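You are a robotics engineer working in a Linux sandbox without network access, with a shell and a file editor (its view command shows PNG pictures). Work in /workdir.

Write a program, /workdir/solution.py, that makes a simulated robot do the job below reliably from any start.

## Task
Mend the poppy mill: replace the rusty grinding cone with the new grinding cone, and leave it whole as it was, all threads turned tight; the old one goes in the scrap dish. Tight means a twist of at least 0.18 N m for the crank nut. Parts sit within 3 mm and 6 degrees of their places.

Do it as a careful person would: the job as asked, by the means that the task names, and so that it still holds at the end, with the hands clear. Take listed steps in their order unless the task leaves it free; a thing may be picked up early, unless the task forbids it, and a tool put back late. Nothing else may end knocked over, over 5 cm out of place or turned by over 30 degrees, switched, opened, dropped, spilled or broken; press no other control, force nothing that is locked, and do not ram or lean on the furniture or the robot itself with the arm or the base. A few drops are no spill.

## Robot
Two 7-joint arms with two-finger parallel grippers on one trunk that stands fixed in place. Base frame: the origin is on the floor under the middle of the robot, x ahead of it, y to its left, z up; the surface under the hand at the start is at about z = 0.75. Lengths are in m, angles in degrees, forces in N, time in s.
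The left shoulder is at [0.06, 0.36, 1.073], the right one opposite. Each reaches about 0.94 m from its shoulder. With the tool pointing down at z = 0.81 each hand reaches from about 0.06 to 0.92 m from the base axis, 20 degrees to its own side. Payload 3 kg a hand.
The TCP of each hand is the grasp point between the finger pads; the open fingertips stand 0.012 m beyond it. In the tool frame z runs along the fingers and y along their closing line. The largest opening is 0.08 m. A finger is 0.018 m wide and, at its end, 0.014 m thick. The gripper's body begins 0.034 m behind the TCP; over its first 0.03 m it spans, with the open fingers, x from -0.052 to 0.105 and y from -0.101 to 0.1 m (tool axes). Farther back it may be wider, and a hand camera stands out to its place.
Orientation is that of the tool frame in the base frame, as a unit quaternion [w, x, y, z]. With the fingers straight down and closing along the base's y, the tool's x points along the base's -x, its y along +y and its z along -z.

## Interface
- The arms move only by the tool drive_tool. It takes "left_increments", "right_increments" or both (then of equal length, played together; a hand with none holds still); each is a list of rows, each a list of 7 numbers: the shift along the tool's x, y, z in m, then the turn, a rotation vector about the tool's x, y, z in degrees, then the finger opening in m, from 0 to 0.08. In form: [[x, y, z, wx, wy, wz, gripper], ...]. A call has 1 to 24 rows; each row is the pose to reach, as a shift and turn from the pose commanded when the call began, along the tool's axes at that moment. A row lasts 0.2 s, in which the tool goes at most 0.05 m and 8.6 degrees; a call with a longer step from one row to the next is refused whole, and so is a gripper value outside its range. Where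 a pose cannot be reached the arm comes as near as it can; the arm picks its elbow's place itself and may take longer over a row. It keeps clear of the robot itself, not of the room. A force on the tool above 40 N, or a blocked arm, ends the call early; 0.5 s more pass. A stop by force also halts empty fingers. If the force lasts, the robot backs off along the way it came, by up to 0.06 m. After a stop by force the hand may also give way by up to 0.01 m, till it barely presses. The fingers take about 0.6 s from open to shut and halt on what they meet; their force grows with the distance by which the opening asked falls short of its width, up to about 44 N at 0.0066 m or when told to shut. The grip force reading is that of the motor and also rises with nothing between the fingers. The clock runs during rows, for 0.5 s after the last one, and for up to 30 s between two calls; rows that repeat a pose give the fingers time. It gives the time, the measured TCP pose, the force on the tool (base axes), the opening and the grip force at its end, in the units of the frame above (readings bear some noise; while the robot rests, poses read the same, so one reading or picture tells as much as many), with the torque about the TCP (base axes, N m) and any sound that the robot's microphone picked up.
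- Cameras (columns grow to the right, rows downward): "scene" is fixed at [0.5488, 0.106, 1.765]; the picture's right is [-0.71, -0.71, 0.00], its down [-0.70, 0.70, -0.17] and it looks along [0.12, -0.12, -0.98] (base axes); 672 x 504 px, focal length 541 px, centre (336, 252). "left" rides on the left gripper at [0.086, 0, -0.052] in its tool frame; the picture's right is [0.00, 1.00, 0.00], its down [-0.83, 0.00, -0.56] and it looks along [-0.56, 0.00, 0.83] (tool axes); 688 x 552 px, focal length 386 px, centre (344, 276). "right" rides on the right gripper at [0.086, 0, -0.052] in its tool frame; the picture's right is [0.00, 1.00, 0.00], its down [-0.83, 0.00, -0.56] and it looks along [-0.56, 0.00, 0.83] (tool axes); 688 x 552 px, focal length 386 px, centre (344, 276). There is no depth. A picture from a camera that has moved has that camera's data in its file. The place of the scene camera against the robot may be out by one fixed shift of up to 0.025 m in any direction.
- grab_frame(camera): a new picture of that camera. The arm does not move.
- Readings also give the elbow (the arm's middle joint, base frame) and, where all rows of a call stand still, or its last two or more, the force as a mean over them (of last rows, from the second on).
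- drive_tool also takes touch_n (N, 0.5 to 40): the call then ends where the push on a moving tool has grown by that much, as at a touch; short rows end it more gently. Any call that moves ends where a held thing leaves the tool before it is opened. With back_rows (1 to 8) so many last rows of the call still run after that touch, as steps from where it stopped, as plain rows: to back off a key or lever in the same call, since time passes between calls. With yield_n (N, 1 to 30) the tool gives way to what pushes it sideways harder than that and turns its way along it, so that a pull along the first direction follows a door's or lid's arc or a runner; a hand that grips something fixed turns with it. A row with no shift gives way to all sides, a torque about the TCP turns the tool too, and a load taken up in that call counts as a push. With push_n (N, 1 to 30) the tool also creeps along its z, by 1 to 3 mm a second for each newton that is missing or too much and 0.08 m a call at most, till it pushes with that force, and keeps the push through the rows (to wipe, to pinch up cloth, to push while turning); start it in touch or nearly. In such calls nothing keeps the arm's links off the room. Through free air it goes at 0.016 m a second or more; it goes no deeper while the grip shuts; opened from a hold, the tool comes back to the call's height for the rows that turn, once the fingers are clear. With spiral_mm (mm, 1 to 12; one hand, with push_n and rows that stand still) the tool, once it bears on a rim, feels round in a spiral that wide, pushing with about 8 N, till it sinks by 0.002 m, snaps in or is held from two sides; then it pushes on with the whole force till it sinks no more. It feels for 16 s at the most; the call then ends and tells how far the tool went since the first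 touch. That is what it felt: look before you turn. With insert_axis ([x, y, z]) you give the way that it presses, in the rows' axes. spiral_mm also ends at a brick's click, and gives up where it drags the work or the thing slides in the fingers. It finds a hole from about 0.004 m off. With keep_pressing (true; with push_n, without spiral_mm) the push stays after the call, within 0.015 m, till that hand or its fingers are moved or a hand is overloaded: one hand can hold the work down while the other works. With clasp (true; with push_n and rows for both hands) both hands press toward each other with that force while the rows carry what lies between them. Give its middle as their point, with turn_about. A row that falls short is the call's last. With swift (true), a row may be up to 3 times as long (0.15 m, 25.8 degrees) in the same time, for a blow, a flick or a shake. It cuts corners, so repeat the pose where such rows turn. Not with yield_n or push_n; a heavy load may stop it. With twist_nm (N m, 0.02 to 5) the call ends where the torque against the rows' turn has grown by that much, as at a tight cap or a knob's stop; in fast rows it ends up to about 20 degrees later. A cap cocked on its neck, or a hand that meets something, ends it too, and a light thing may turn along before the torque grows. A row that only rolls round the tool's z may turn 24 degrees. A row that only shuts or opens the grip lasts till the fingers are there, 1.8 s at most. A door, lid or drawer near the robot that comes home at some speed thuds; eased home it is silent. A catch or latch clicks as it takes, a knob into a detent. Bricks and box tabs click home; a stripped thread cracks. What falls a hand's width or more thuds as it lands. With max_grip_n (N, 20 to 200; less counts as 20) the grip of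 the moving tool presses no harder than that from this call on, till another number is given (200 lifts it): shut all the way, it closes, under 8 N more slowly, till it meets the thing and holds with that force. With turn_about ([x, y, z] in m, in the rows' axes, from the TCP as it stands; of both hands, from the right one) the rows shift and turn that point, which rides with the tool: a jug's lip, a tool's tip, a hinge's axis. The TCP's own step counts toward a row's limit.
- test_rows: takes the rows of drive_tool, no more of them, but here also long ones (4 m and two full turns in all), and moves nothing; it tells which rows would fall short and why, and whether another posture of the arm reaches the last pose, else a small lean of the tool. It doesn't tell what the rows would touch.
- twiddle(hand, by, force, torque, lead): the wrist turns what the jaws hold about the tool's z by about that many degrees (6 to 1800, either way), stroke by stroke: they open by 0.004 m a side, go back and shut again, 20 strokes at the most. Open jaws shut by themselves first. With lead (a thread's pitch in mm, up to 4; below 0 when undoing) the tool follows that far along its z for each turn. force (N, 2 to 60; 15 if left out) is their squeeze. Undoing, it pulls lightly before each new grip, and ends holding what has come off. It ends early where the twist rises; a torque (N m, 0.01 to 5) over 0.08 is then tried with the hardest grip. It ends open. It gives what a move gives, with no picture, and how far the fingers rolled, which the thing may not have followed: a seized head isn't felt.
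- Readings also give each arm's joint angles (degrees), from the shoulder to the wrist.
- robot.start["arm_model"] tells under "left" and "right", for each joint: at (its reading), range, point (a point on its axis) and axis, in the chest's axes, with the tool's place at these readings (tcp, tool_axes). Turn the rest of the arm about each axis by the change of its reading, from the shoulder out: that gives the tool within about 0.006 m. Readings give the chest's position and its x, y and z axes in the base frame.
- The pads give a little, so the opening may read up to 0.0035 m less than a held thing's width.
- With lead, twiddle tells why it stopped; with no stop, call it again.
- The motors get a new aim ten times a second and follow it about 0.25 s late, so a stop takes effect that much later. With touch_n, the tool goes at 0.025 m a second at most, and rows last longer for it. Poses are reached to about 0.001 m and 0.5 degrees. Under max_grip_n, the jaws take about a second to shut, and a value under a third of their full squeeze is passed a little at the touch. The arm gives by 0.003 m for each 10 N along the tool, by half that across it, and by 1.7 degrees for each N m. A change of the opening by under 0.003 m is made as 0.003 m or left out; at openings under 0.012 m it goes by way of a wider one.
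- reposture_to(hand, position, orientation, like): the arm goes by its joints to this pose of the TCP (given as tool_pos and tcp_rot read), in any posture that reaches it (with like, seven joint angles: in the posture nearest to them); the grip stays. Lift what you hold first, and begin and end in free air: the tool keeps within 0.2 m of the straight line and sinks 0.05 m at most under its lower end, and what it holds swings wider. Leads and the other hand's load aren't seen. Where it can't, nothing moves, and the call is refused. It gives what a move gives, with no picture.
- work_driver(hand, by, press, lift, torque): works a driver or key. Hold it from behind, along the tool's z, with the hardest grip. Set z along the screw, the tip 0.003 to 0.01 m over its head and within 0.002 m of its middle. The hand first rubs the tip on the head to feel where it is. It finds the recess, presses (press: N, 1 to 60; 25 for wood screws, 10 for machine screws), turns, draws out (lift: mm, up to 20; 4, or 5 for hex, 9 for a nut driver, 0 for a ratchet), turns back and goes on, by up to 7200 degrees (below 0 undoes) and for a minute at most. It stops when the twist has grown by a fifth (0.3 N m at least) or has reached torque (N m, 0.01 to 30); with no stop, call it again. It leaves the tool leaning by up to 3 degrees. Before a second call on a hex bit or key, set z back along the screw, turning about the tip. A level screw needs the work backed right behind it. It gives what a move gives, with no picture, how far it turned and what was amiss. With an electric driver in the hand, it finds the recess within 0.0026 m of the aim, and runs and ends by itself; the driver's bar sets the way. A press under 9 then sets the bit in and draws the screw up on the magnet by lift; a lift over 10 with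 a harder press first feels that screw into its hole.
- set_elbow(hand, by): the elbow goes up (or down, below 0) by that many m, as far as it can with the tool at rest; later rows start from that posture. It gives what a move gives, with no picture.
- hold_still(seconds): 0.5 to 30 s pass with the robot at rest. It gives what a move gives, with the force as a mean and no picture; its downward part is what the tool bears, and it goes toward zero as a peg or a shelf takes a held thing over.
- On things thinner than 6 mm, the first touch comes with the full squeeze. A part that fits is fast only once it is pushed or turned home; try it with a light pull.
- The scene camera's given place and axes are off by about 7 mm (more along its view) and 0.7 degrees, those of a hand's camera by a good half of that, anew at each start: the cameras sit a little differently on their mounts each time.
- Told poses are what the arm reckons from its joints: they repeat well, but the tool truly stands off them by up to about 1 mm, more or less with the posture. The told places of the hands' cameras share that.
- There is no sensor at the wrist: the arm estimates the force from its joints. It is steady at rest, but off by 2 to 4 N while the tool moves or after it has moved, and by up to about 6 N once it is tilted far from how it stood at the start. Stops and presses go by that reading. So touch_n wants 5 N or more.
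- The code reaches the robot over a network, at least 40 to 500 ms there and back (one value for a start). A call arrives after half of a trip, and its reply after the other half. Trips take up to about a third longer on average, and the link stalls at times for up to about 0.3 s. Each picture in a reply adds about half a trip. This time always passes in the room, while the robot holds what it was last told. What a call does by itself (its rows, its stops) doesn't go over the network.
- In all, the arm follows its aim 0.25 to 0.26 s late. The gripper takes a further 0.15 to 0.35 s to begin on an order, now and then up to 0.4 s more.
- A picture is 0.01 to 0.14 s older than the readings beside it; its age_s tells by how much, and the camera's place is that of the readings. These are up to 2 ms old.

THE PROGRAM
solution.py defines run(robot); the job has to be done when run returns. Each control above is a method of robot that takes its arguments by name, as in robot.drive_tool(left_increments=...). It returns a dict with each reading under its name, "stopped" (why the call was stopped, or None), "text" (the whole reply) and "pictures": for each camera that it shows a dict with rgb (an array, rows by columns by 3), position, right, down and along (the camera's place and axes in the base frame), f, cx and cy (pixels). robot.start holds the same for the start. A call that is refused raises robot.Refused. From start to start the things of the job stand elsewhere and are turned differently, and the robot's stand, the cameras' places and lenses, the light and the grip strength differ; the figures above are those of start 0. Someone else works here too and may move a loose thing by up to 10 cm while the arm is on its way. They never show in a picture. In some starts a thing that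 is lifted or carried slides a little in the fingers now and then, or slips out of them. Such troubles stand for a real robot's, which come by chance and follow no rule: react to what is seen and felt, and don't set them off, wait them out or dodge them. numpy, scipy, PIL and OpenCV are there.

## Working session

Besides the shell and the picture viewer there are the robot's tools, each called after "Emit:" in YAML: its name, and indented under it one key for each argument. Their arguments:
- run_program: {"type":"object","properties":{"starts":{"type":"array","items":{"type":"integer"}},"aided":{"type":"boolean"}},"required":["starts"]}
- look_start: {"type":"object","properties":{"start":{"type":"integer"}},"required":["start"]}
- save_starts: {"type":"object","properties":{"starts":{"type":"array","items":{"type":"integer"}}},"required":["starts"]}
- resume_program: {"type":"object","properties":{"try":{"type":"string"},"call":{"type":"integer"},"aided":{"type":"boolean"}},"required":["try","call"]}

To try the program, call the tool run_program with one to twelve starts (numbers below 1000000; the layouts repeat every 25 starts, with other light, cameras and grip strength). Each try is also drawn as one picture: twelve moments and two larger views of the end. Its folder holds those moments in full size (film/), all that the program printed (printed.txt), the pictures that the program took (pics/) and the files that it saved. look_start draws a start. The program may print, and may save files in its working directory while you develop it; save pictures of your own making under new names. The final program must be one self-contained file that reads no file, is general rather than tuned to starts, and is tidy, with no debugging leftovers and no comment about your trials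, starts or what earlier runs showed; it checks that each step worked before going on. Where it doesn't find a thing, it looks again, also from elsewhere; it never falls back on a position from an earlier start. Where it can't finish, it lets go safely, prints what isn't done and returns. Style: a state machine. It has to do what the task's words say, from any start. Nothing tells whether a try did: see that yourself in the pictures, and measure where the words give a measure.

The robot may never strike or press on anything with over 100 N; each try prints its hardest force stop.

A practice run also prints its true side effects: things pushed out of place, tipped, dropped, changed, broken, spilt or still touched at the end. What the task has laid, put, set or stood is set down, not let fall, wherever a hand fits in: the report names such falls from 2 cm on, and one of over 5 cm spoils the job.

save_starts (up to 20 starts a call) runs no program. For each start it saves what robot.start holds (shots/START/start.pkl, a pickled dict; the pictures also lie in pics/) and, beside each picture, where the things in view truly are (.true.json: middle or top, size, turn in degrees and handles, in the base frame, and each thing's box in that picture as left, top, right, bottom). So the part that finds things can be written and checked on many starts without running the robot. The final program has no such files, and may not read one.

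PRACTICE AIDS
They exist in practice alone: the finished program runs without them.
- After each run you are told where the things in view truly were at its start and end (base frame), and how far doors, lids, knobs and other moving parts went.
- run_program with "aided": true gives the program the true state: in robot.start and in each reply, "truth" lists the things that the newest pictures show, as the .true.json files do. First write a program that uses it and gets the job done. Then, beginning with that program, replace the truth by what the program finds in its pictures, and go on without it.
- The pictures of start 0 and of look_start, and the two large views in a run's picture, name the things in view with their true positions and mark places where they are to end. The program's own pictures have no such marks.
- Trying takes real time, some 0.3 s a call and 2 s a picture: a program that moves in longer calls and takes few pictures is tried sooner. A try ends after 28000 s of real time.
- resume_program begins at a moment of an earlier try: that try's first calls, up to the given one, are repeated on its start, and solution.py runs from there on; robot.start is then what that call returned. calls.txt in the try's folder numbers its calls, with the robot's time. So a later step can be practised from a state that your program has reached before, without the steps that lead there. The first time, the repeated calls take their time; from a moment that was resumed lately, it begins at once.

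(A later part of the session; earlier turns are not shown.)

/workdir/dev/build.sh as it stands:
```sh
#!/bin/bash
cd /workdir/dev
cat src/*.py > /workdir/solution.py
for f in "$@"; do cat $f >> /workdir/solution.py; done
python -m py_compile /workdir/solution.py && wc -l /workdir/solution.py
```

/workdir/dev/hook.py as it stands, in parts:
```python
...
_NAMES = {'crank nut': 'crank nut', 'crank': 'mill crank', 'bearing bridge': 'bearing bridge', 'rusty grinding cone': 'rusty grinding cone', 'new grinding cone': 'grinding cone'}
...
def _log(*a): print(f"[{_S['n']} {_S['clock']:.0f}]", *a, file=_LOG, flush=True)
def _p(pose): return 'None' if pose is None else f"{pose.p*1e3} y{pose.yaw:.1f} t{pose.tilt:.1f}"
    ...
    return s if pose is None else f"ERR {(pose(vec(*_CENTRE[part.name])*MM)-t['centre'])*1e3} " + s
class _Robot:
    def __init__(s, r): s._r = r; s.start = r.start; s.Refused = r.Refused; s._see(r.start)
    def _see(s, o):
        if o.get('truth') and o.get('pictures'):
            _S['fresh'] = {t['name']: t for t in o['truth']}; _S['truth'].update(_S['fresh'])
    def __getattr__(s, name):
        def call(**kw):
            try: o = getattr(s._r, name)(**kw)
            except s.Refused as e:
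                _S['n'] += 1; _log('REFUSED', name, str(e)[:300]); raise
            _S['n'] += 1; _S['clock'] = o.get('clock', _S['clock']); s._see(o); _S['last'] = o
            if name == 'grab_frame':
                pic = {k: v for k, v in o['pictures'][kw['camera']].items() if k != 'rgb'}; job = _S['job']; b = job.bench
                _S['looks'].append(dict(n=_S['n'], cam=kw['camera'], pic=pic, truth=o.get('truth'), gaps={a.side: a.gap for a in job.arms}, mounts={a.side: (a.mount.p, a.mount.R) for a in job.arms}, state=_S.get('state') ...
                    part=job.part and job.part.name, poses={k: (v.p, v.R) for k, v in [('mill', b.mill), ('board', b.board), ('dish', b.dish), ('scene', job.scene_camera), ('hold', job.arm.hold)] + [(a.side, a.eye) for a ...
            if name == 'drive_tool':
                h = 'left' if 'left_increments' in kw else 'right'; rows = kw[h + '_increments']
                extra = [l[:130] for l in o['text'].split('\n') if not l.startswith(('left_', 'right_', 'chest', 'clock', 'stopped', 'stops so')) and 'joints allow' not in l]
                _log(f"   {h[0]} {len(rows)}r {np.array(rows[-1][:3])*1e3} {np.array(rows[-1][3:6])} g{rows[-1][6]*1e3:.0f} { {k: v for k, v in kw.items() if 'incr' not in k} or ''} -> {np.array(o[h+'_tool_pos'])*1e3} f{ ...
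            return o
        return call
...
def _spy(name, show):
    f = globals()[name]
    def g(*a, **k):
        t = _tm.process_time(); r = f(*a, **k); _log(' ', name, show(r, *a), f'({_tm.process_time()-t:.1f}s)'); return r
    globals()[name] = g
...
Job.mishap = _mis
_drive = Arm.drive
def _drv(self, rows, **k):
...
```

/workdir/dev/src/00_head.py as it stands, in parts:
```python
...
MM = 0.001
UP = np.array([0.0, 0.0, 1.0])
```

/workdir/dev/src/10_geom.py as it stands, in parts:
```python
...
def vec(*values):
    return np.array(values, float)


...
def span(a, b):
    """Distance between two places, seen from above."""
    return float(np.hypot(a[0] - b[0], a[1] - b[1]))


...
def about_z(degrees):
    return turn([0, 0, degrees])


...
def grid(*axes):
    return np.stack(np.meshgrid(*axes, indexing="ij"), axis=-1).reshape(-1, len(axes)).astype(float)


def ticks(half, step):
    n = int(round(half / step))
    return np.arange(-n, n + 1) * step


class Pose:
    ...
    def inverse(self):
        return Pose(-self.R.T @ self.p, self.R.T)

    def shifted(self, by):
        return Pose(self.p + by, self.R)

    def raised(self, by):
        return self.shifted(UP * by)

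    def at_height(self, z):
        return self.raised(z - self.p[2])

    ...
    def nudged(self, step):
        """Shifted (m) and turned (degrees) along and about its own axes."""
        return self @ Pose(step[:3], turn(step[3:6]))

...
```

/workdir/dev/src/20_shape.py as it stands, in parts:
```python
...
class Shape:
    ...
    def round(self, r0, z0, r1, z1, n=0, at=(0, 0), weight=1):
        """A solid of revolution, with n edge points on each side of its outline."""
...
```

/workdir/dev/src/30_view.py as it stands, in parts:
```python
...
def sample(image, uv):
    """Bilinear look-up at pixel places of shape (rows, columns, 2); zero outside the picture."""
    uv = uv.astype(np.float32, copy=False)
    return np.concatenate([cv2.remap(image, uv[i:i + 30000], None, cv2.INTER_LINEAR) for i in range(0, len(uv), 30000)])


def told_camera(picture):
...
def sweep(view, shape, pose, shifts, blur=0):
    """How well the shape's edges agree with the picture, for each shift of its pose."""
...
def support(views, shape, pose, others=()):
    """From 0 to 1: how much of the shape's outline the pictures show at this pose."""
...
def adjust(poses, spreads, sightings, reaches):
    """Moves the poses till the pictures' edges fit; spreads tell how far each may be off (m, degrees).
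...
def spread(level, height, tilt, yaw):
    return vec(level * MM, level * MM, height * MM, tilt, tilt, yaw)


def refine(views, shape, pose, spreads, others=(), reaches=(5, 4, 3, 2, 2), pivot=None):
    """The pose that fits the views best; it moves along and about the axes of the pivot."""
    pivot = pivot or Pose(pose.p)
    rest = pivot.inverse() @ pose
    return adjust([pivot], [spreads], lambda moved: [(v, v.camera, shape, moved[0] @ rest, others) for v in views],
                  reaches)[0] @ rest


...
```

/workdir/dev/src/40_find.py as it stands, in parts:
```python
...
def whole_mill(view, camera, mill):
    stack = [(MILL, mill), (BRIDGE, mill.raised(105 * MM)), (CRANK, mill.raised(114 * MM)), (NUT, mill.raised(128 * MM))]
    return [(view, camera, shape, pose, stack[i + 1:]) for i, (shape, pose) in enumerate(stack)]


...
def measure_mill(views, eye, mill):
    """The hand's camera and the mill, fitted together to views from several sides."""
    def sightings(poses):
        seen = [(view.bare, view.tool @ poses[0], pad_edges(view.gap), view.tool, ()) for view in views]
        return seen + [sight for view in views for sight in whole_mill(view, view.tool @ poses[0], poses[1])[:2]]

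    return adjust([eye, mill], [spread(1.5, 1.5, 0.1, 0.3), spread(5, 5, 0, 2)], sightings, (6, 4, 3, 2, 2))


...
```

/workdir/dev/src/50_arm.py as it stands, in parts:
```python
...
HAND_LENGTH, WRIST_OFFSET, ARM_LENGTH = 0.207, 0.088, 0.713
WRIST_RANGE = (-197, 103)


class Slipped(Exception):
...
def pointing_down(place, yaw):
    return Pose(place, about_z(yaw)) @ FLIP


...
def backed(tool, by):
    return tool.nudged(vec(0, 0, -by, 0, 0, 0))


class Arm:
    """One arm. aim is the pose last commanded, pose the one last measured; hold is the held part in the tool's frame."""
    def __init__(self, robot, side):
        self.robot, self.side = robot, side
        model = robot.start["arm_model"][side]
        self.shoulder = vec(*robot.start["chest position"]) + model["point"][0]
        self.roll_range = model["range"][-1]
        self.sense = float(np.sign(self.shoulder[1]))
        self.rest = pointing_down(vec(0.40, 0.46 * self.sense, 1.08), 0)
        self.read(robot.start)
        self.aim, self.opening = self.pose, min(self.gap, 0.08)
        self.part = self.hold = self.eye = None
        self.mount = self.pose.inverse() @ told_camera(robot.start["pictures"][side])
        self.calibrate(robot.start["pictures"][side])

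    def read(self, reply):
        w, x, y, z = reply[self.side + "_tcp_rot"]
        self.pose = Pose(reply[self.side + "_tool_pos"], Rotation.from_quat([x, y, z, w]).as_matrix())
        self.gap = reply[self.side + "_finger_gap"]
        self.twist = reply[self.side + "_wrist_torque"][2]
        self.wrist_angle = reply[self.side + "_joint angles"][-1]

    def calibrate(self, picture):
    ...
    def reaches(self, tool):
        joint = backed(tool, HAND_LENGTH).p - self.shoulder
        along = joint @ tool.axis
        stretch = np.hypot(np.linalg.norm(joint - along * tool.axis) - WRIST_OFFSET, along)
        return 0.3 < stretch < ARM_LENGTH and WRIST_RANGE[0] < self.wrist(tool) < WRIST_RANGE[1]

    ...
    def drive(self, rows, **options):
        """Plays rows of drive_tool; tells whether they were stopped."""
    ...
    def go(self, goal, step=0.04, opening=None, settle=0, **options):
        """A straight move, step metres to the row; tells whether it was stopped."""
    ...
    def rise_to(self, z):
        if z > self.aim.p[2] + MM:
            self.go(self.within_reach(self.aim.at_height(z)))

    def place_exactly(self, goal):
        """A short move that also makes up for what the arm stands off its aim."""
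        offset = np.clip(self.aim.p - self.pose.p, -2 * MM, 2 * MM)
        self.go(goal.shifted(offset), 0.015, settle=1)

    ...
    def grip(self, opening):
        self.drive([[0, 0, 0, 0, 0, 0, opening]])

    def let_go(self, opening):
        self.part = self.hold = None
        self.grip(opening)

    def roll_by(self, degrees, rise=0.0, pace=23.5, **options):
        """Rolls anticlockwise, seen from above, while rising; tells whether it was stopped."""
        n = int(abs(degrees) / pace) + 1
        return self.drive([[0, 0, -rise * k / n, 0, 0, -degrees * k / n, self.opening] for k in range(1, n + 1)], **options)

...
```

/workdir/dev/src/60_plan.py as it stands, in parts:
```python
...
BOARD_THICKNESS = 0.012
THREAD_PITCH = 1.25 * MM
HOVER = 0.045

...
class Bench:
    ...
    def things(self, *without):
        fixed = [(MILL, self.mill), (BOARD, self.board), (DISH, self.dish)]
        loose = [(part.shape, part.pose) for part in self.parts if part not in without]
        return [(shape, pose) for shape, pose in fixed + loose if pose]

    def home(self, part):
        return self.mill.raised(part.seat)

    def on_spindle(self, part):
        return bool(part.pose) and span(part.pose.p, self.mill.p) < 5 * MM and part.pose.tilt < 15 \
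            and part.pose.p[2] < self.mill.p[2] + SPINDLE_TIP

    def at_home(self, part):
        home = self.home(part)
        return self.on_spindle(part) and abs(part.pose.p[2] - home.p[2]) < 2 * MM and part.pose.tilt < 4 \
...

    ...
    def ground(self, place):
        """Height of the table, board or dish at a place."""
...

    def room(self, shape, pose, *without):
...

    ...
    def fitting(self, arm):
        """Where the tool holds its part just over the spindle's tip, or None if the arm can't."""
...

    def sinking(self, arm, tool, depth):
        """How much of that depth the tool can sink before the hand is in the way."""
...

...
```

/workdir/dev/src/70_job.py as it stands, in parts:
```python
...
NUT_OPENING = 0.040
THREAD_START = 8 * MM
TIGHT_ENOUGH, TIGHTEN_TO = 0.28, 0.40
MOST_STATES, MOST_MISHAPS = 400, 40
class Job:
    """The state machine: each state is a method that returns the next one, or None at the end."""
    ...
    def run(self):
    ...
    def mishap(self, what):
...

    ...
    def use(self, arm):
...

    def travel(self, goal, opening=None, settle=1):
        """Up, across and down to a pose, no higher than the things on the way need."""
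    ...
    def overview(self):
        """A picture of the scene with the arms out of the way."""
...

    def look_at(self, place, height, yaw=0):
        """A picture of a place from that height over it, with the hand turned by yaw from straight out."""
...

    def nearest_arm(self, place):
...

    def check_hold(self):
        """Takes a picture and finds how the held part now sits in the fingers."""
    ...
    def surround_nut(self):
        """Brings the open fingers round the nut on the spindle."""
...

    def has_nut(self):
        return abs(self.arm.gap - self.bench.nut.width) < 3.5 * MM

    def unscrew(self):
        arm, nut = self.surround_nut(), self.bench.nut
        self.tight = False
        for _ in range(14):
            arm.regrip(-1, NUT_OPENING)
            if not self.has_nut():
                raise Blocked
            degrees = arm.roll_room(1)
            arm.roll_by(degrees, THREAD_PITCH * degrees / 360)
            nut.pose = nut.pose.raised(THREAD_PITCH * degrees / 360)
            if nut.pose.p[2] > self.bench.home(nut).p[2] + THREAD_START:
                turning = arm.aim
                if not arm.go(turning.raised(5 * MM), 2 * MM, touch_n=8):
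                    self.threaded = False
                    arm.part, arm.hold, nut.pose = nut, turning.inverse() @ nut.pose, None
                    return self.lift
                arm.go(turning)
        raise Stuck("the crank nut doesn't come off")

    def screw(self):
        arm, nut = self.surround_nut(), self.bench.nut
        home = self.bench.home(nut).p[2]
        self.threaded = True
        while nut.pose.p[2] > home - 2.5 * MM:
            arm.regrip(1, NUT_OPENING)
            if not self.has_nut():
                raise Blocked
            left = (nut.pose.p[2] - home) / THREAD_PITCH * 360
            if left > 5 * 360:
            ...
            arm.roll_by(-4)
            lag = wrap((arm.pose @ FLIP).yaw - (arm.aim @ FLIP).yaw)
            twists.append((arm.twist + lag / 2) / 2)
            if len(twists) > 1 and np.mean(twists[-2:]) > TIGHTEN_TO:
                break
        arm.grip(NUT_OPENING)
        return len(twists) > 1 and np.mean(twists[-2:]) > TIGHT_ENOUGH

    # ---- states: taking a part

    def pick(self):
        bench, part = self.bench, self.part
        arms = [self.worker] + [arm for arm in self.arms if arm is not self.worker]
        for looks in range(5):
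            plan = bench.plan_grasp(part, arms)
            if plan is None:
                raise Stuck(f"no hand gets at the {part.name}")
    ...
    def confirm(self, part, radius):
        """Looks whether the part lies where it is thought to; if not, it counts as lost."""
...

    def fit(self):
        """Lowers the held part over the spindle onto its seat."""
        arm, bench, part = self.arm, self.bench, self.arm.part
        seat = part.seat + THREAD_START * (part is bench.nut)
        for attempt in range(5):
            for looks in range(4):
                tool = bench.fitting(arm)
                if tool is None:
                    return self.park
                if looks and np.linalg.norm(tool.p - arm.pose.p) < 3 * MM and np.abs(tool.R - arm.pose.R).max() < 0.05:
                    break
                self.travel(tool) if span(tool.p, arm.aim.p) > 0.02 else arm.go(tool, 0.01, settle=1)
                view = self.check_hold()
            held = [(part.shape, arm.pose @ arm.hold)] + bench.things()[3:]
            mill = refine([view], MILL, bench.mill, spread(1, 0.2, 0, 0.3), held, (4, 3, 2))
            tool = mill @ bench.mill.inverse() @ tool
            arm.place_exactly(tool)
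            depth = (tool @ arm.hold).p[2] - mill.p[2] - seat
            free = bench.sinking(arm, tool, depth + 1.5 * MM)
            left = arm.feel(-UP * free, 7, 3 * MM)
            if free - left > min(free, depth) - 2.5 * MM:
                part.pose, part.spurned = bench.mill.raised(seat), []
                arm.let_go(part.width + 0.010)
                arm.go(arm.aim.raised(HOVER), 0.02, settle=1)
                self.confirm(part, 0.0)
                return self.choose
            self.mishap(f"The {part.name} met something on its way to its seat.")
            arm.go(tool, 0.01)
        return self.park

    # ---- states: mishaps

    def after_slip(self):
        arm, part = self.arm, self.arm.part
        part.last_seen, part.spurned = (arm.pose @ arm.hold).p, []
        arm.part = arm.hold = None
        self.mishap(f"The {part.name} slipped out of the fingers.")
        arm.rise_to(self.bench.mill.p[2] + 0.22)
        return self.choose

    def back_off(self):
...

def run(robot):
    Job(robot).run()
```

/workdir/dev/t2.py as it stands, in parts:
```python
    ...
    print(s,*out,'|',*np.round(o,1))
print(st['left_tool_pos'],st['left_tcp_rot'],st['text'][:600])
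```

View /workdir/dev/m1.png

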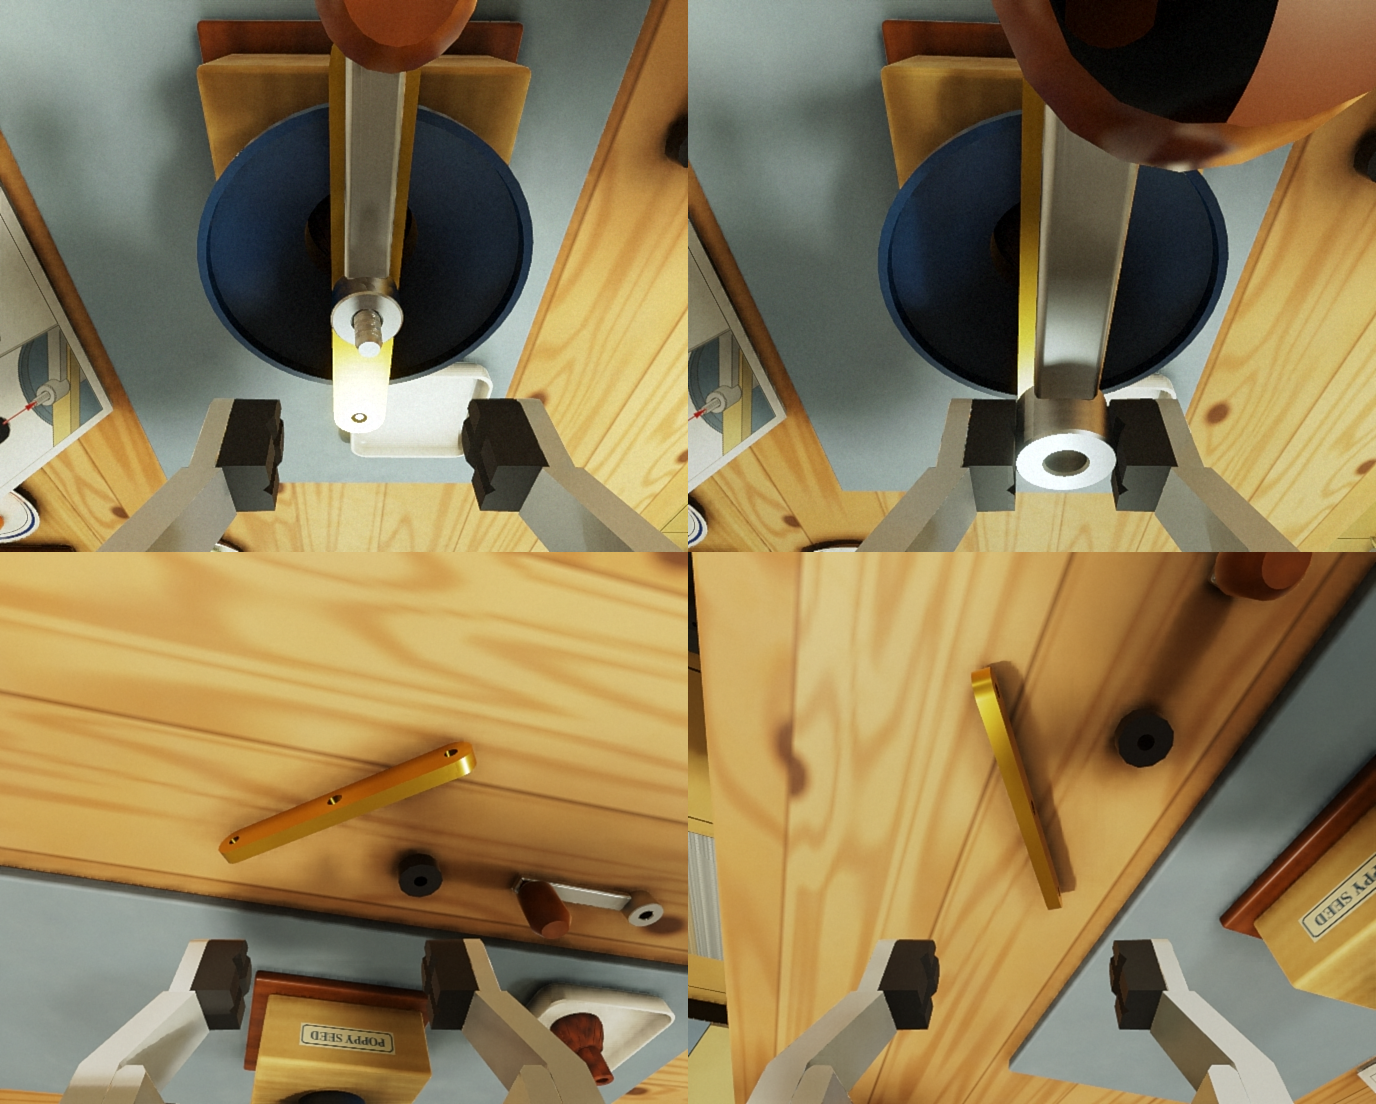

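```bash
cd /workdir/dev; cp -r src old/src_011; python - <<'E'
import re
def sub(f,a,b):
    s=open(f).read(); assert s.count(a)==1,(f,a,s.count(a)); open(f,'w').write(s.replace(a,b))
sub('src/30_view.py','''    uv = uv.astype(np.float32, copy=False)
    return''','''    uv = uv.astype(np.float32, copy=False)
    if not uv.size:
        return np.zeros(uv.shape[:2] + image.shape[2:], np.float32)
    return''')
sub('src/40_find.py','''    return adjust([eye, mill], [spread(1.5, 1.5, 0.1, 0.3), spread(5, 5, 0, 2)], sightings, (6, 4, 3, 2, 2))''',
'''    shifts = grid(ticks(7 * MM, 0.7 * MM), ticks(7 * MM, 0.7 * MM), ticks(4 * MM, MM))
    scores = sum(sweep(view, *sight[2:4], shifts, 1.0) for view in views for sight in whole_mill(view, view.camera, mill))
    mill = mill.shifted(shifts[scores.argmax()])
    return adjust([eye, mill], [spread(1.5, 1.5, 0.1, 0.3), spread(3, 3, 0, 2)], sightings, (4, 3, 3, 2, 2))


def follow_mill(view, mill, others):
    """The mill near where it stood, behind those other things: its pose and how well that fits."""
    shifts = grid(ticks(7 * MM, 0.5 * MM), ticks(7 * MM, 0.5 * MM), [0])
    pushed = mill.shifted(shifts[sweep(view, MILL, mill, shifts, 1.0).argmax()])
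    poses = [refine([view], MILL, pose, spread(1, 0.2, 0, 0.5), others, (3, 3, 2)) for pose in (mill, pushed)]
    fits = [(pose, support([view], MILL, pose, others)) for pose in poses]
    return fits[fits[1][1] > fits[0][1] + 0.08]''')
s=open('src/50_arm.py').read()
s=s[:s.index('    def roll_by(')]+'''    def spiral(self):
        """Presses down lightly and feels round till the held part sinks."""
        down = (self.aim.R.T @ -UP).tolist()
        self.drive(2 * [[0, 0, 0, 0, 0, 0, self.opening]], push_n=5, spiral_mm=3, insert_axis=down)

    def twiddle(self, degrees, torque):
        """Turns a nut along its thread, clockwise as seen from above; tells whether the twist rose to that torque."""
        lead = float(np.sign(degrees)) * THREAD_PITCH / MM
        reply = self.robot.twiddle(hand=self.side, by=degrees, force=25, torque=torque, lead=lead)
        self.read(reply)
        self.aim, self.opening = self.pose, 0.0 if reply[self.side + "_grasp_force"] > 5 else self.gap
        return "rose to the torque" in reply["text"]
'''
s=re.sub(r'    def roll_room\(self, way\):.*?- 9\n\n','',s,flags=re.S)
s=s.replace('''        self.roll_range = model["range"][-1]\n''','').replace('''        self.twist = reply[self.side + "_wrist_torque"][2]
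        self.wrist_angle = reply[self.side + "_joint angles"][-1]
''','').replace('WRIST_RANGE = (-197, 103)\n','WRIST_RANGE = (-197, 103)\nTHREAD_PITCH = 1.25 * MM\n')
open('src/50_arm.py','w').write(s)
sub('src/60_plan.py','THREAD_PITCH = 1.25 * MM\n','')
s=open('src/70_job.py').read()
a=s.index('    def has_nut(self):'); b=s.index('    # ---- states: taking a part')
s=s[:a]+'''    def unscrew(self):
        arm, bench, nut = self.surround_nut(), self.bench, self.bench.nut
        self.tight = False
        for _ in range(3):
            arm.twiddle(-1800, 1.0)
            nut.pose = bench.mill.at_height(arm.pose.p[2] - nut.grip)
            if arm.opening == 0 and abs(arm.gap - nut.width) < 3.5 * MM:
                self.threaded = False
                arm.part, arm.hold, nut.pose = nut, arm.pose.inverse() @ nut.pose, None
                arm.grip(0.0)
                return self.lift
        raise Blocked

    def screw(self):
        arm, bench, nut = self.surround_nut(), self.bench, self.bench.nut
        self.threaded = True
        tight = False
        while not tight and nut.pose.p[2] > bench.home(nut).p[2] - THREAD_PITCH:
            turns = (nut.pose.p[2] - bench.home(nut).p[2]) / THREAD_PITCH + 1.5
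            tight = arm.twiddle(min(1800, round(360 * turns)), TIGHTEN_TO)
            nut.pose = nut.pose.at_height(arm.pose.p[2] - nut.grip)
        arm.go(backed(arm.aim, HOVER), opening=NUT_OPENING, settle=1)
        self.tight = self.confirm(nut, 0.0) and bench.at_home(nut) and tight
        if not self.tight:
            self.mishap("The crank nut hasn't come tight.")
        return self.choose

'''+s[b:]
s=s.replace('TIGHT_ENOUGH, TIGHTEN_TO = 0.28, 0.40','TIGHTEN_TO = 0.28')
a=s.index('    def fit(self):'); b=s.index('    # ---- states: mishaps')
s=s[:a]+'''    def fit(self):
        """Lowers the held part over the spindle onto its seat."""
        arm, bench, part = self.arm, self.bench, self.arm.part
        seat = part.seat + THREAD_START * (part is bench.nut)
        for attempt in range(3):
            for looks in range(4):
                tool = bench.fitting(arm)
                if tool is None:
                    return self.park
                if looks and np.linalg.norm(tool.p - arm.pose.p) < 3 * MM and np.abs(tool.R - arm.pose.R).max() < 0.05:
                    break
                self.travel(tool) if span(tool.p, arm.aim.p) > 0.02 else arm.go(tool, 0.01, settle=1)
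                view = self.check_hold()
            held = [(part.shape, arm.pose @ arm.hold)] + bench.things()[3:]
            mill, quality = follow_mill(view, bench.mill, held)
            tool = mill @ bench.mill.inverse() @ tool
            if span(mill.p, bench.mill.p) > 1.5 * MM:
                bench.move_mill(mill)
            arm.place_exactly(tool)
            depth = (tool @ arm.hold).p[2] - mill.p[2] - seat
            if self.sink(tool.p[2] - min(depth, bench.sinking(arm, tool, depth + 1.5 * MM))):
                part.pose, part.spurned = bench.mill.raised(seat), []
                arm.let_go(part.width + 0.010)
                arm.go(arm.aim.raised(HOVER), 0.02, settle=1)
                self.confirm(part, 0.0)
                return self.choose
            self.mishap(f"The {part.name} met something on its way to its seat.")
            arm.go(arm.aim.at_height(tool.p[2]), 0.01)
        return self.park

    def sink(self, bottom):
        """Lowers the tool to that height, feeling round wherever its part bears; tells whether it got there."""
        arm, axis = self.arm, self.bench.mill.p
        twists = [0.8, -1.6, 2.4, -3.2] * (arm.part is self.bench.bridge)
        while True:
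            arm.go(arm.aim.at_height(bottom - 0.5 * MM), 3 * MM, touch_n=6)
            bearing = arm.pose.p[2]
            if bearing > bottom + 2 * MM:
                arm.spiral()
            if arm.pose.p[2] < bottom + 2 * MM:
                return True
            if arm.pose.p[2] > bearing - 1.5 * MM:
                if not twists or bearing > bottom + 0.012:
                    return False
                arm.go(Pose(axis + UP * 2 * MM, about_z(twists.pop(0))) @ arm.aim.shifted(-axis), settle=1)

'''+s[b:]
open('src/70_job.py','w').write(s)
sub('src/60_plan.py','''    def on_spindle(self, part):''','''    def move_mill(self, mill):
        for part in self.parts:
            if self.on_spindle(part):
                part.pose = mill @ self.mill.inverse() @ part.pose
        self.mill = mill

    def on_spindle(self, part):''')
s=open('hook.py').read()
a=s.index('_drive = Arm.drive'); b=s.index('def run(robot)')
s=s[:a]+"_spy('follow_mill', lambda r, v, m, o: f\"q{r[1]:.2f} {_p(r[0])} was {_p(m)} true {_S['fresh'].get('poppy mill', {}).get('centre')}\")\n"+s[b:]
s=s.replace('''            if name == 'drive_tool':''','''            if name == 'twiddle':
                h = kw['hand']; _log(f"   TW {kw} -> {np.array(o[h+'_tool_pos'])*1e3} f{np.array(o[h+'_contact_force'])} gap{o[h+'_finger_gap']*1e3:.1f} gf{o[h+'_grasp_force']} q7 {o[h+'_joint angles'][-1]}", [l[:150] for l in o['text'].split('\\n') if not l.startswith(('left_', 'right_', 'chest', 'clock', 'stops so')) and 'joints allow' not in l])
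            if name == 'drive_tool':''')
s=s.replace("(o['stopped'] or '')[:110]","_short(o['stopped'] or '')").replace("class _Robot:","def _short(t): return t.replace('the force on the tool changed by as much as was asked','TOUCH').replace('; the commanded pose is now the measured one','').replace('stopped in ','').replace(' (left hand)','').replace(' (right hand)','').split('; the commanded pose now')[0][:110]\nclass _Robot:")
open('hook.py','w').write(s)
E
cat > drops.py <<'E'


# ================================================================ DATASET OF DROPS
_rng = None
def _dropper(self):
    global _rng
    arm, b, part = self.arm, self.bench, self.arm.part
    if _rng is None: _rng = np.random.default_rng(int(abs(self.robot.start['left_tool_pos'][0] * 1e4 + self.robot.start['right_tool_pos'][1] * 1e6)))
    m = b.mill.p; u = _rng.random()
    over = u < (0.5 if part is b.new else 0.12 if part is not b.rusty else 0.25)
    for _ in range(200):
        d = _rng.uniform(0.012, 0.075) if over else _rng.uniform(0.08, 0.27); a = np.radians(180 + _rng.uniform(-65, 65))
        place = m + vec(d * np.cos(a), d * np.sin(a), 0.155 + part.grip)
        tool = pointing_down(place, arm.bearing(place) + _rng.uniform(-100, 60)).nudged(vec(0, 0, 0, *_rng.normal(0, 1, 2).clip(-1.5, 1.5) * (8, 16) * (not over), 0))
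        if arm.reaches(tool) and b.room(PALM, tool) > 0.005: break
    self.travel(tool); _S['state'] = 'drop'
    v = _rng.normal(0, 0.012, 2) * (not over); w = part.width + 0.02
    arm.part = arm.hold = None
    arm.drive([[v[0] * k, v[1] * k, 0, 0, 0, 0, 0 if k < 1 else w] for k in range(4)])
    arm.rise_to(m[2] + 0.22); _S['state'] = 'dropped'; self.overview()
    t = _S['fresh'].get(_NAMES[part.name]); c = vec(*t['centre']) if t else place * (1, 1, 0) + UP * 0.85
    _log('DROPPED', part.name, over, t and (t['centre'], t['yaw'], t['tilt']))
    if c[2] > 0.7 and 0.3 < c[0] < 1.0:
        at = c + vec(*_rng.normal(0, 0.008, 2), 0); at[2] = b.ground(at) + 0.09 * (span(at, m) < 0.1)
        self.use(self.worker if span(self.worker.shoulder, at) < 0.83 else self.nearest_arm(at))
        for yaw in (60, 0, -60): self.look_at(at, 0.14, yaw)
    t = _S['truth'].get(_NAMES[part.name]); _S['fresh'] = dict(_S['truth'])
    if span(c, m) < 0.085 and c[2] > m[2] + 0.07 and part is not b.new:
        if part is not b.nut: _S['todo'] = [p for p in _S['todo'] if p is b.new]
    part.pose = None
    return self.choose
def _next(self):
    b = self.bench
    if 'todo' not in _S: _S['todo'] = list(b.parts)
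    if not _S['todo']: return None
    self.part = _S['todo'].pop(0); self.delivery = self.park
    if self.part.pose is None: return self.choose
    return self.unscrew if self.part is b.nut else self.pick
Job.park = _dropper; Job.choose = _next
E
./build.sh hook.py drops.py
```

```text
1681 /workdir/solution.py
```

Emit:
run_program:
  starts: [0,1,2,3,4,5,6,7,9,10,11,12]
  aided: true

```text
start 0: the program ran to its end; ended at 374 s after 111 calls; force stops 0; side effects: pm worn was dropped, not set down; picture: runs/014_start0/film.png
truly, at the start (base frame, m): grinding cone middle [0.633, -0.185, 0.784], turned 134.0 degrees; bearing bridge middle [0.765, 0.02, 0.871], turned -90.0 degrees; mill crank middle [0.765, -0.022, 0.897], turned -90.0 degrees; crank nut middle [0.765, 0.02, 0.898], turned -90.0 degrees; rusty grinding cone middle [0.765, 0.02, 0.844], turned -90.0 degrees; dish top [0.71, 0.225, 0.766], turned -90.0 degrees; scrap dish middle [0.71, 0.225, 0.771], turned -90.0 degrees; poppy mill middle [0.765, 0.02, 0.832], turned -90.0 degrees
truly, at the end (base frame, m): grinding cone middle [0.538, 0.032, 0.764], turned -43.0 degrees; bearing bridge middle [0.627, 0.148, 0.766], turned 6.0 degrees; mill crank middle [0.545, 0.209, 0.761], turned 146.0 degrees; crank nut middle [0.752, 0.027, 0.844], turned -131.0 degrees; rusty grinding cone middle [0.661, 0.108, 0.784], turned -57.0 degrees; dish top [0.71, 0.225, 0.766], turned -90.0 degrees; poppy mill middle [0.765, 0.02, 0.832], turned -90.0 degrees; scrap dish middle [0.71, 0.225, 0.771], turned -90.0 degrees; mill work board middle [0.795, 0.02, 0.756], turned -90.0 degrees
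The mill is mended and the rusty cone lies in the scrap dish.
calls 111 clock 373

start 1: the program ran to its end; ended at 320 s after 72 calls; force stops 0; side effects: none; picture: runs/014_start1/film.png
truly, at the start (base frame, m): grinding cone middle [0.695, -0.246, 0.784], turned -116.0 degrees; bearing bridge middle [0.765, -0.08, 0.871], turned -90.0 degrees; mill crank middle [0.765, -0.122, 0.897], turned -90.0 degrees; crank nut middle [0.765, -0.08, 0.898], turned -90.0 degrees; rusty grinding cone middle [0.765, -0.08, 0.844], turned -90.0 degrees; dish top [0.71, 0.125, 0.766], turned -90.0 degrees; scrap dish middle [0.71, 0.125, 0.771], turned -90.0 degrees; poppy mill middle [0.765, -0.08, 0.832], turned -90.0 degrees; mill work board middle [0.795, -0.08, 0.756], turned -90.0 degrees
truly, at the end (base frame, m): 
The mill is mended and the rusty cone lies in the scrap dish.
calls 72 clock 320

start 2: the program ran to its end; ended at 368 s after 112 calls; force stops 0; side effects: pm worn was dropped, not set down; picture: runs/014_start2/film.png
truly, at the start (base frame, m): grinding cone middle [0.696, -0.208, 0.784], turned 126.0 degrees; bearing bridge middle [0.765, 0.02, 0.871], turned -90.0 degrees; mill crank middle [0.765, -0.021, 0.897], turned -90.0 degrees; crank nut middle [0.765, 0.02, 0.898], turned -90.0 degrees; rusty grinding cone middle [0.765, 0.02, 0.844], turned -90.0 degrees; dish top [0.71, 0.225, 0.766], turned -90.0 degrees; scrap dish middle [0.71, 0.225, 0.771], turned -90.0 degrees; poppy mill middle [0.765, 0.02, 0.832], turned -90.0 degrees
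truly, at the end (base frame, m): grinding cone middle [0.748, 0.024, 0.871], turned 116.0 degrees; bearing bridge middle [0.711, 0.136, 0.766], turned -4.0 degrees; mill crank middle [0.471, 0.017, 0.761], turned 20.0 degrees; rusty grinding cone middle [0.625, -0.077, 0.77], turned 78.0 degrees; dish top [0.71, 0.225, 0.766], turned -90.0 degrees; poppy mill middle [0.765, 0.02, 0.832], turned -90.0 degrees; mill work board middle [0.795, 0.02, 0.756], turned -90.0 degrees; scrap dish middle [0.71, 0.225, 0.771], turned -90.0 degrees; mill leaflet middle [1.085, 0.02, 0.883], turned -90.0 degrees
The mill is mended and the rusty cone lies in the scrap dish.
calls 112 clock 368

start 3: the program ran to its end; ended at 308 s after 79 calls; force stops 0; side effects: none; picture: runs/014_start3/film.png
truly, at the start (base frame, m): grinding cone middle [0.638, -0.216, 0.784], turned 93.0 degrees; bearing bridge middle [0.765, -0.08, 0.871], turned -90.0 degrees; mill crank middle [0.765, -0.121, 0.897], turned -90.0 degrees; crank nut middle [0.765, -0.08, 0.898], turned -90.0 degrees; rusty grinding cone middle [0.765, -0.08, 0.844], turned -90.0 degrees; dish top [0.71, 0.125, 0.766], turned -90.0 degrees; scrap dish middle [0.71, 0.125, 0.771], turned -90.0 degrees; poppy mill middle [0.765, -0.08, 0.832], turned -90.0 degrees
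truly, at the end (base frame, m): 
The crank nut slipped out of the fingers.
The mill is mended and the rusty cone lies in the scrap dish.
calls 79 clock 307

start 4: the program ran to its end; ended at 367 s after 114 calls; force stops 0; side effects: pm worn was dropped, not set down; picture: runs/014_start4/film.png
truly, at the start (base frame, m): grinding cone middle [0.705, -0.199, 0.784], turned 165.0 degrees; bearing bridge middle [0.765, -0.08, 0.871], turned -90.0 degrees; mill crank middle [0.765, -0.122, 0.897], turned -90.0 degrees; crank nut middle [0.765, -0.08, 0.898], turned -90.0 degrees; rusty grinding cone middle [0.765, -0.08, 0.844], turned -90.0 degrees; dish top [0.71, 0.125, 0.766], turned -90.0 degrees; poppy mill middle [0.765, -0.08, 0.832], turned -90.0 degrees; scrap dish middle [0.71, 0.125, 0.771], turned -90.0 degrees
truly, at the end (base frame, m): grinding cone middle [0.709, -0.086, 0.889], turned 152.0 degrees; bearing bridge middle [0.6, -0.163, 0.763], turned 152.0 degrees; mill crank middle [0.587, 0.09, 0.761], turned -79.0 degrees; crank nut middle [0.686, -0.168, 0.77], turned 89.0 degrees; rusty grinding cone middle [0.666, -0.065, 0.784], turned -118.0 degrees; dish top [0.71, 0.125, 0.766], turned -90.0 degrees; poppy mill middle [0.765, -0.08, 0.832], turned -90.0 degrees; mill work board middle [0.795, -0.08, 0.756], turned -90.0 degrees; scrap dish middle [0.71, 0.125, 0.771], turned -90.0 degrees; mill leaflet middle [1.085, -0.08, 0.883], turned -90.0 degrees
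The mill is mended and the rusty cone lies in the scrap dish.
calls 114 clock 366

start 5: the program ran to its end; ended at 396 s after 125 calls; force stops 0; side effects: pm worn was dropped, not set down; picture: runs/014_start5/film.png
truly, at the start (base frame, m): grinding cone middle [0.645, -0.118, 0.784], turned 54.0 degrees; bearing bridge middle [0.765, -0.08, 0.871], turned -90.0 degrees; mill crank middle [0.765, -0.122, 0.897], turned -90.0 degrees; crank nut middle [0.765, -0.08, 0.898], turned -90.0 degrees; rusty grinding cone middle [0.765, -0.08, 0.844], turned -90.0 degrees; dish top [0.71, 0.125, 0.766], turned -90.0 degrees; scrap dish middle [0.71, 0.125, 0.771], turned -90.0 degrees; poppy mill middle [0.765, -0.08, 0.832], turned -90.0 degrees
truly, at the end (base frame, m): grinding cone middle [0.639, -0.116, 0.784], turned 54.0 degrees; bearing bridge middle [0.678, -0.17, 0.771], turned 89.0 degrees; mill crank middle [0.497, -0.216, 0.761], turned -131.0 degrees; crank nut middle [0.731, -0.31, 0.77], turned -109.0 degrees; rusty grinding cone middle [0.666, -0.13, 0.794], turned -83.0 degrees; dish top [0.71, 0.125, 0.766], turned -90.0 degrees; poppy mill middle [0.765, -0.08, 0.832], turned -90.0 degrees; mill work board middle [0.795, -0.08, 0.756], turned -90.0 degrees; scrap dish middle [0.71, 0.125, 0.771], turned -90.0 degrees; mill leaflet middle [1.085, -0.08, 0.883], turned -90.0 degrees
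A move was stopped short.
A move was stopped short.
A move was stopped short.
A move was stopped short.
A move was stopped short.
A move was stopped short.
A move was stopped short.
A move was stopped short.
A move was stopped short.
A move was stopped short.
A move was stopped short.
A move was stopped short.
A move was stopped short.
A move was stopped short.
A move was stopped short.
A move was stopped short.
A move was stopped short.
A move was stopped short.
A move was stopped short.
A move was stopped short.
A move was stopped short.
A move was stopped short.
A move was stopped short.
A move was stopped short.
A move was stopped short.
A move was stopped short.
A move was stopped short.
A move was stopped short.
A move was stopped short.
A move was stopped short.
A move was stopped short.
A move was stopped short.
A move was stopped short.
A move was stopped short.
A move was stopped short.
A move was stopped short.
A move was stopped short.
A move was stopped short.
A move was stopped short.
A move was stopped short.
A move was stopped short.
Not finished: A move was stopped short..
calls 125 clock 396

start 6: the program ran to its end; ended at 405 s after 115 calls; force stops 0; side effects: none; picture: runs/014_start6/film.png
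truly, at the start (base frame, m): grinding cone middle [0.699, -0.057, 0.784], turned 158.0 degrees; bearing bridge middle [0.765, 0.07, 0.871], turned -90.0 degrees; mill crank middle [0.765, 0.028, 0.897], turned -90.0 degrees; crank nut middle [0.765, 0.07, 0.898], turned -90.0 degrees; rusty grinding cone middle [0.765, 0.07, 0.844], turned -90.0 degrees; dish top [0.71, 0.275, 0.766], turned -90.0 degrees
truly, at the end (base frame, m): grinding cone middle [0.644, 0.015, 0.776], turned 96.0 degrees; bearing bridge middle [0.494, 0.023, 0.754], turned -36.0 degrees; mill crank middle [0.624, 0.069, 0.767], turned -18.0 degrees; crank nut middle [0.646, 0.143, 0.773], turned -161.0 degrees; rusty grinding cone middle [0.759, 0.052, 0.871], turned 175.0 degrees; dish top [0.71, 0.275, 0.766], turned -90.0 degrees; poppy mill middle [0.765, 0.07, 0.832], turned -90.0 degrees; mill work board middle [0.795, 0.07, 0.756], turned -90.0 degrees; scrap dish middle [0.71, 0.275, 0.771], turned -90.0 degrees; mill leaflet middle [1.078, 0.074, 0.883], turned -90.0 degrees
The mill is mended and the rusty cone lies in the scrap dish.
calls 115 clock 405

start 7: the program ran to its end; ended at 346 s after 91 calls; force stops 0; side effects: none; picture: runs/014_start7/film.png
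truly, at the start (base frame, m): grinding cone middle [0.642, -0.051, 0.784], turned 161.0 degrees; bearing bridge middle [0.765, 0.02, 0.871], turned -90.0 degrees; mill crank middle [0.765, -0.022, 0.897], turned -90.0 degrees; crank nut middle [0.765, 0.02, 0.898], turned -90.0 degrees; rusty grinding cone middle [0.765, 0.02, 0.844], turned -90.0 degrees; dish top [0.71, 0.225, 0.766], turned -90.0 degrees; scrap dish middle [0.71, 0.225, 0.771], turned -90.0 degrees; poppy mill middle [0.765, 0.02, 0.832], turned -90.0 degrees
truly, at the end (base frame, m): 
The mill is mended and the rusty cone lies in the scrap dish.
calls 91 clock 346

start 9: the program ran to its end; ended at 350 s after 100 calls; force stops 0; side effects: none; picture: runs/014_start9/film.png
truly, at the start (base frame, m): grinding cone middle [0.727, -0.151, 0.784], turned 21.0 degrees; bearing bridge middle [0.765, 0.02, 0.871], turned -90.0 degrees; mill crank middle [0.765, -0.022, 0.897], turned -90.0 degrees; crank nut middle [0.765, 0.02, 0.898], turned -90.0 degrees; rusty grinding cone middle [0.765, 0.02, 0.844], turned -90.0 degrees; dish top [0.71, 0.225, 0.766], turned -90.0 degrees; scrap dish middle [0.71, 0.225, 0.771], turned -90.0 degrees; poppy mill middle [0.765, 0.02, 0.832], turned -90.0 degrees; mill work board middle [0.795, 0.02, 0.756], turned -90.0 degrees
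truly, at the end (base frame, m): grinding cone middle [0.569, -0.057, 0.772], turned 37.0 degrees; bearing bridge middle [0.685, 0.222, 0.784], turned -59.0 degrees; mill crank middle [0.433, 0.144, 0.761], turned -37.0 degrees; crank nut middle [0.569, 0.229, 0.763], turned 32.0 degrees; rusty grinding cone middle [0.765, 0.021, 0.844], turned -90.0 degrees; dish top [0.71, 0.225, 0.766], turned -92.0 degrees; poppy mill middle [0.765, 0.021, 0.832], turned -90.0 degrees; mill work board middle [0.795, 0.02, 0.756], turned -90.0 degrees; scrap dish middle [0.71, 0.225, 0.771], turned -92.0 degrees
The rusty grinding cone slipped out of the fingers.
The mill is mended and the rusty cone lies in the scrap dish.
calls 100 clock 350

start 10: the program ran to its end; ended at 316 s after 69 calls; force stops 0; side effects: none; picture: runs/014_start10/film.png
truly, at the start (base frame, m): grinding cone middle [0.656, -0.138, 0.784], turned -47.0 degrees; bearing bridge middle [0.765, 0.02, 0.871], turned -90.0 degrees; mill crank middle [0.765, -0.022, 0.897], turned -90.0 degrees; crank nut middle [0.765, 0.02, 0.898], turned -90.0 degrees; rusty grinding cone middle [0.765, 0.02, 0.844], turned -90.0 degrees; dish top [0.71, 0.225, 0.766], turned -90.0 degrees; scrap dish middle [0.71, 0.225, 0.771], turned -90.0 degrees; poppy mill middle [0.765, 0.02, 0.832], turned -90.0 degrees
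truly, at the end (base frame, m): grinding cone middle [0.724, 0.029, 0.874], turned -131.0 degrees; bearing bridge middle [0.766, 0.02, 0.871], turned -90.0 degrees; mill crank middle [0.73, 0.035, 0.878], turned -69.0 degrees; crank nut middle [0.68, -0.032, 0.772], turned -32.0 degrees; rusty grinding cone middle [0.766, 0.02, 0.844], turned -90.0 degrees; dish top [0.71, 0.225, 0.766], turned -90.0 degrees; poppy mill middle [0.765, 0.02, 0.832], turned -90.0 degrees; mill work board middle [0.795, 0.02, 0.756], turned -90.0 degrees; scrap dish middle [0.71, 0.225, 0.771], turned -90.0 degrees; mill leaflet middle [1.081, 0.011, 0.883], turned -91.0 degrees
The mill is mended and the rusty cone lies in the scrap dish.
calls 69 clock 316

start 11: the program ran to its end; ended at 372 s after 125 calls; force stops 0; side effects: none; picture: runs/014_start11/film.png
truly, at the start (base frame, m): grinding cone middle [0.651, -0.26, 0.784], turned -70.0 degrees; bearing bridge middle [0.765, -0.08, 0.871], turned -90.0 degrees; mill crank middle [0.765, -0.122, 0.897], turned -90.0 degrees; crank nut middle [0.765, -0.08, 0.898], turned -90.0 degrees; rusty grinding cone middle [0.765, -0.08, 0.844], turned -90.0 degrees; dish top [0.71, 0.125, 0.766], turned -90.0 degrees; scrap dish middle [0.71, 0.125, 0.771], turned -90.0 degrees; poppy mill middle [0.765, -0.08, 0.832], turned -90.0 degrees
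truly, at the end (base frame, m): grinding cone middle [0.651, -0.26, 0.784], turned -70.0 degrees; bearing bridge middle [0.532, -0.058, 0.761], turned -117.0 degrees; mill crank middle [0.522, -0.062, 0.771], turned -18.0 degrees; crank nut middle [0.566, -0.472, 0.758], turned 64.0 degrees; rusty grinding cone middle [0.765, -0.08, 0.844], turned -81.0 degrees; dish top [0.71, 0.125, 0.766], turned -90.0 degrees
The rusty grinding cone slipped out of the fingers.
A move was stopped short.
A move was stopped short.
A move was stopped short.
A move was stopped short.
A move was stopped short.
A move was stopped short.
A move was stopped short.
A move was stopped short.
A move was stopped short.
A move was stopped short.
A move was stopped short.
A move was stopped short.
A move was stopped short.
A move was stopped short.
A move was stopped short.
A move was stopped short.
A move was stopped short.
A move was stopped short.
A move was stopped short.
A move was stopped short.
A move was stopped short.
A move was stopped short.
A move was stopped short.
A move was stopped short.
A move was stopped short.
A move was stopped short.
A move was stopped short.
A move was stopped short.
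A move was stopped short.
A move was stopped short.
A move was stopped short.
A move was stopped short.
A move was stopped short.
A move was stopped short.
A move was stopped short.
A move was stopped short.
A move was stopped short.
A move was stopped short.
A move was stopped short.
A move was stopped short.
Not finished: A move was stopped short..
calls 125 clock 372

start 12: the program ran to its end; ended at 366 s after 114 calls; force stops 0; side effects: none; picture: runs/014_start12/film.png
truly, at the start (base frame, m): grinding cone middle [0.701, -0.225, 0.784], turned 165.0 degrees; bearing bridge middle [0.765, -0.08, 0.871], turned -90.0 degrees; mill crank middle [0.765, -0.122, 0.897], turned -90.0 degrees; crank nut middle [0.765, -0.08, 0.898], turned -90.0 degrees; rusty grinding cone middle [0.765, -0.08, 0.844], turned -90.0 degrees; dish top [0.71, 0.125, 0.766], turned -90.0 degrees; scrap dish middle [0.71, 0.125, 0.771], turned -90.0 degrees
truly, at the end (base frame, m): grinding cone middle [0.534, -0.094, 0.764], turned 51.0 degrees; bearing bridge middle [0.585, -0.244, 0.77], turned -125.0 degrees; mill crank middle [0.555, -0.311, 0.762], turned 161.0 degrees; crank nut middle [0.797, 0.02, 0.775], turned 7.0 degrees; rusty grinding cone middle [0.745, -0.094, 0.875], turned -143.0 degrees; dish top [0.71, 0.125, 0.766], turned -90.0 degrees; poppy mill middle [0.765, -0.08, 0.832], turned -90.0 degrees; mill work board middle [0.795, -0.08, 0.756], turned -90.0 degrees; scrap dish middle [0.71, 0.125, 0.771], turned -90.0 degrees
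The mill is mended and the rusty cone lies in the scrap dish.
calls 114 clock 366
```

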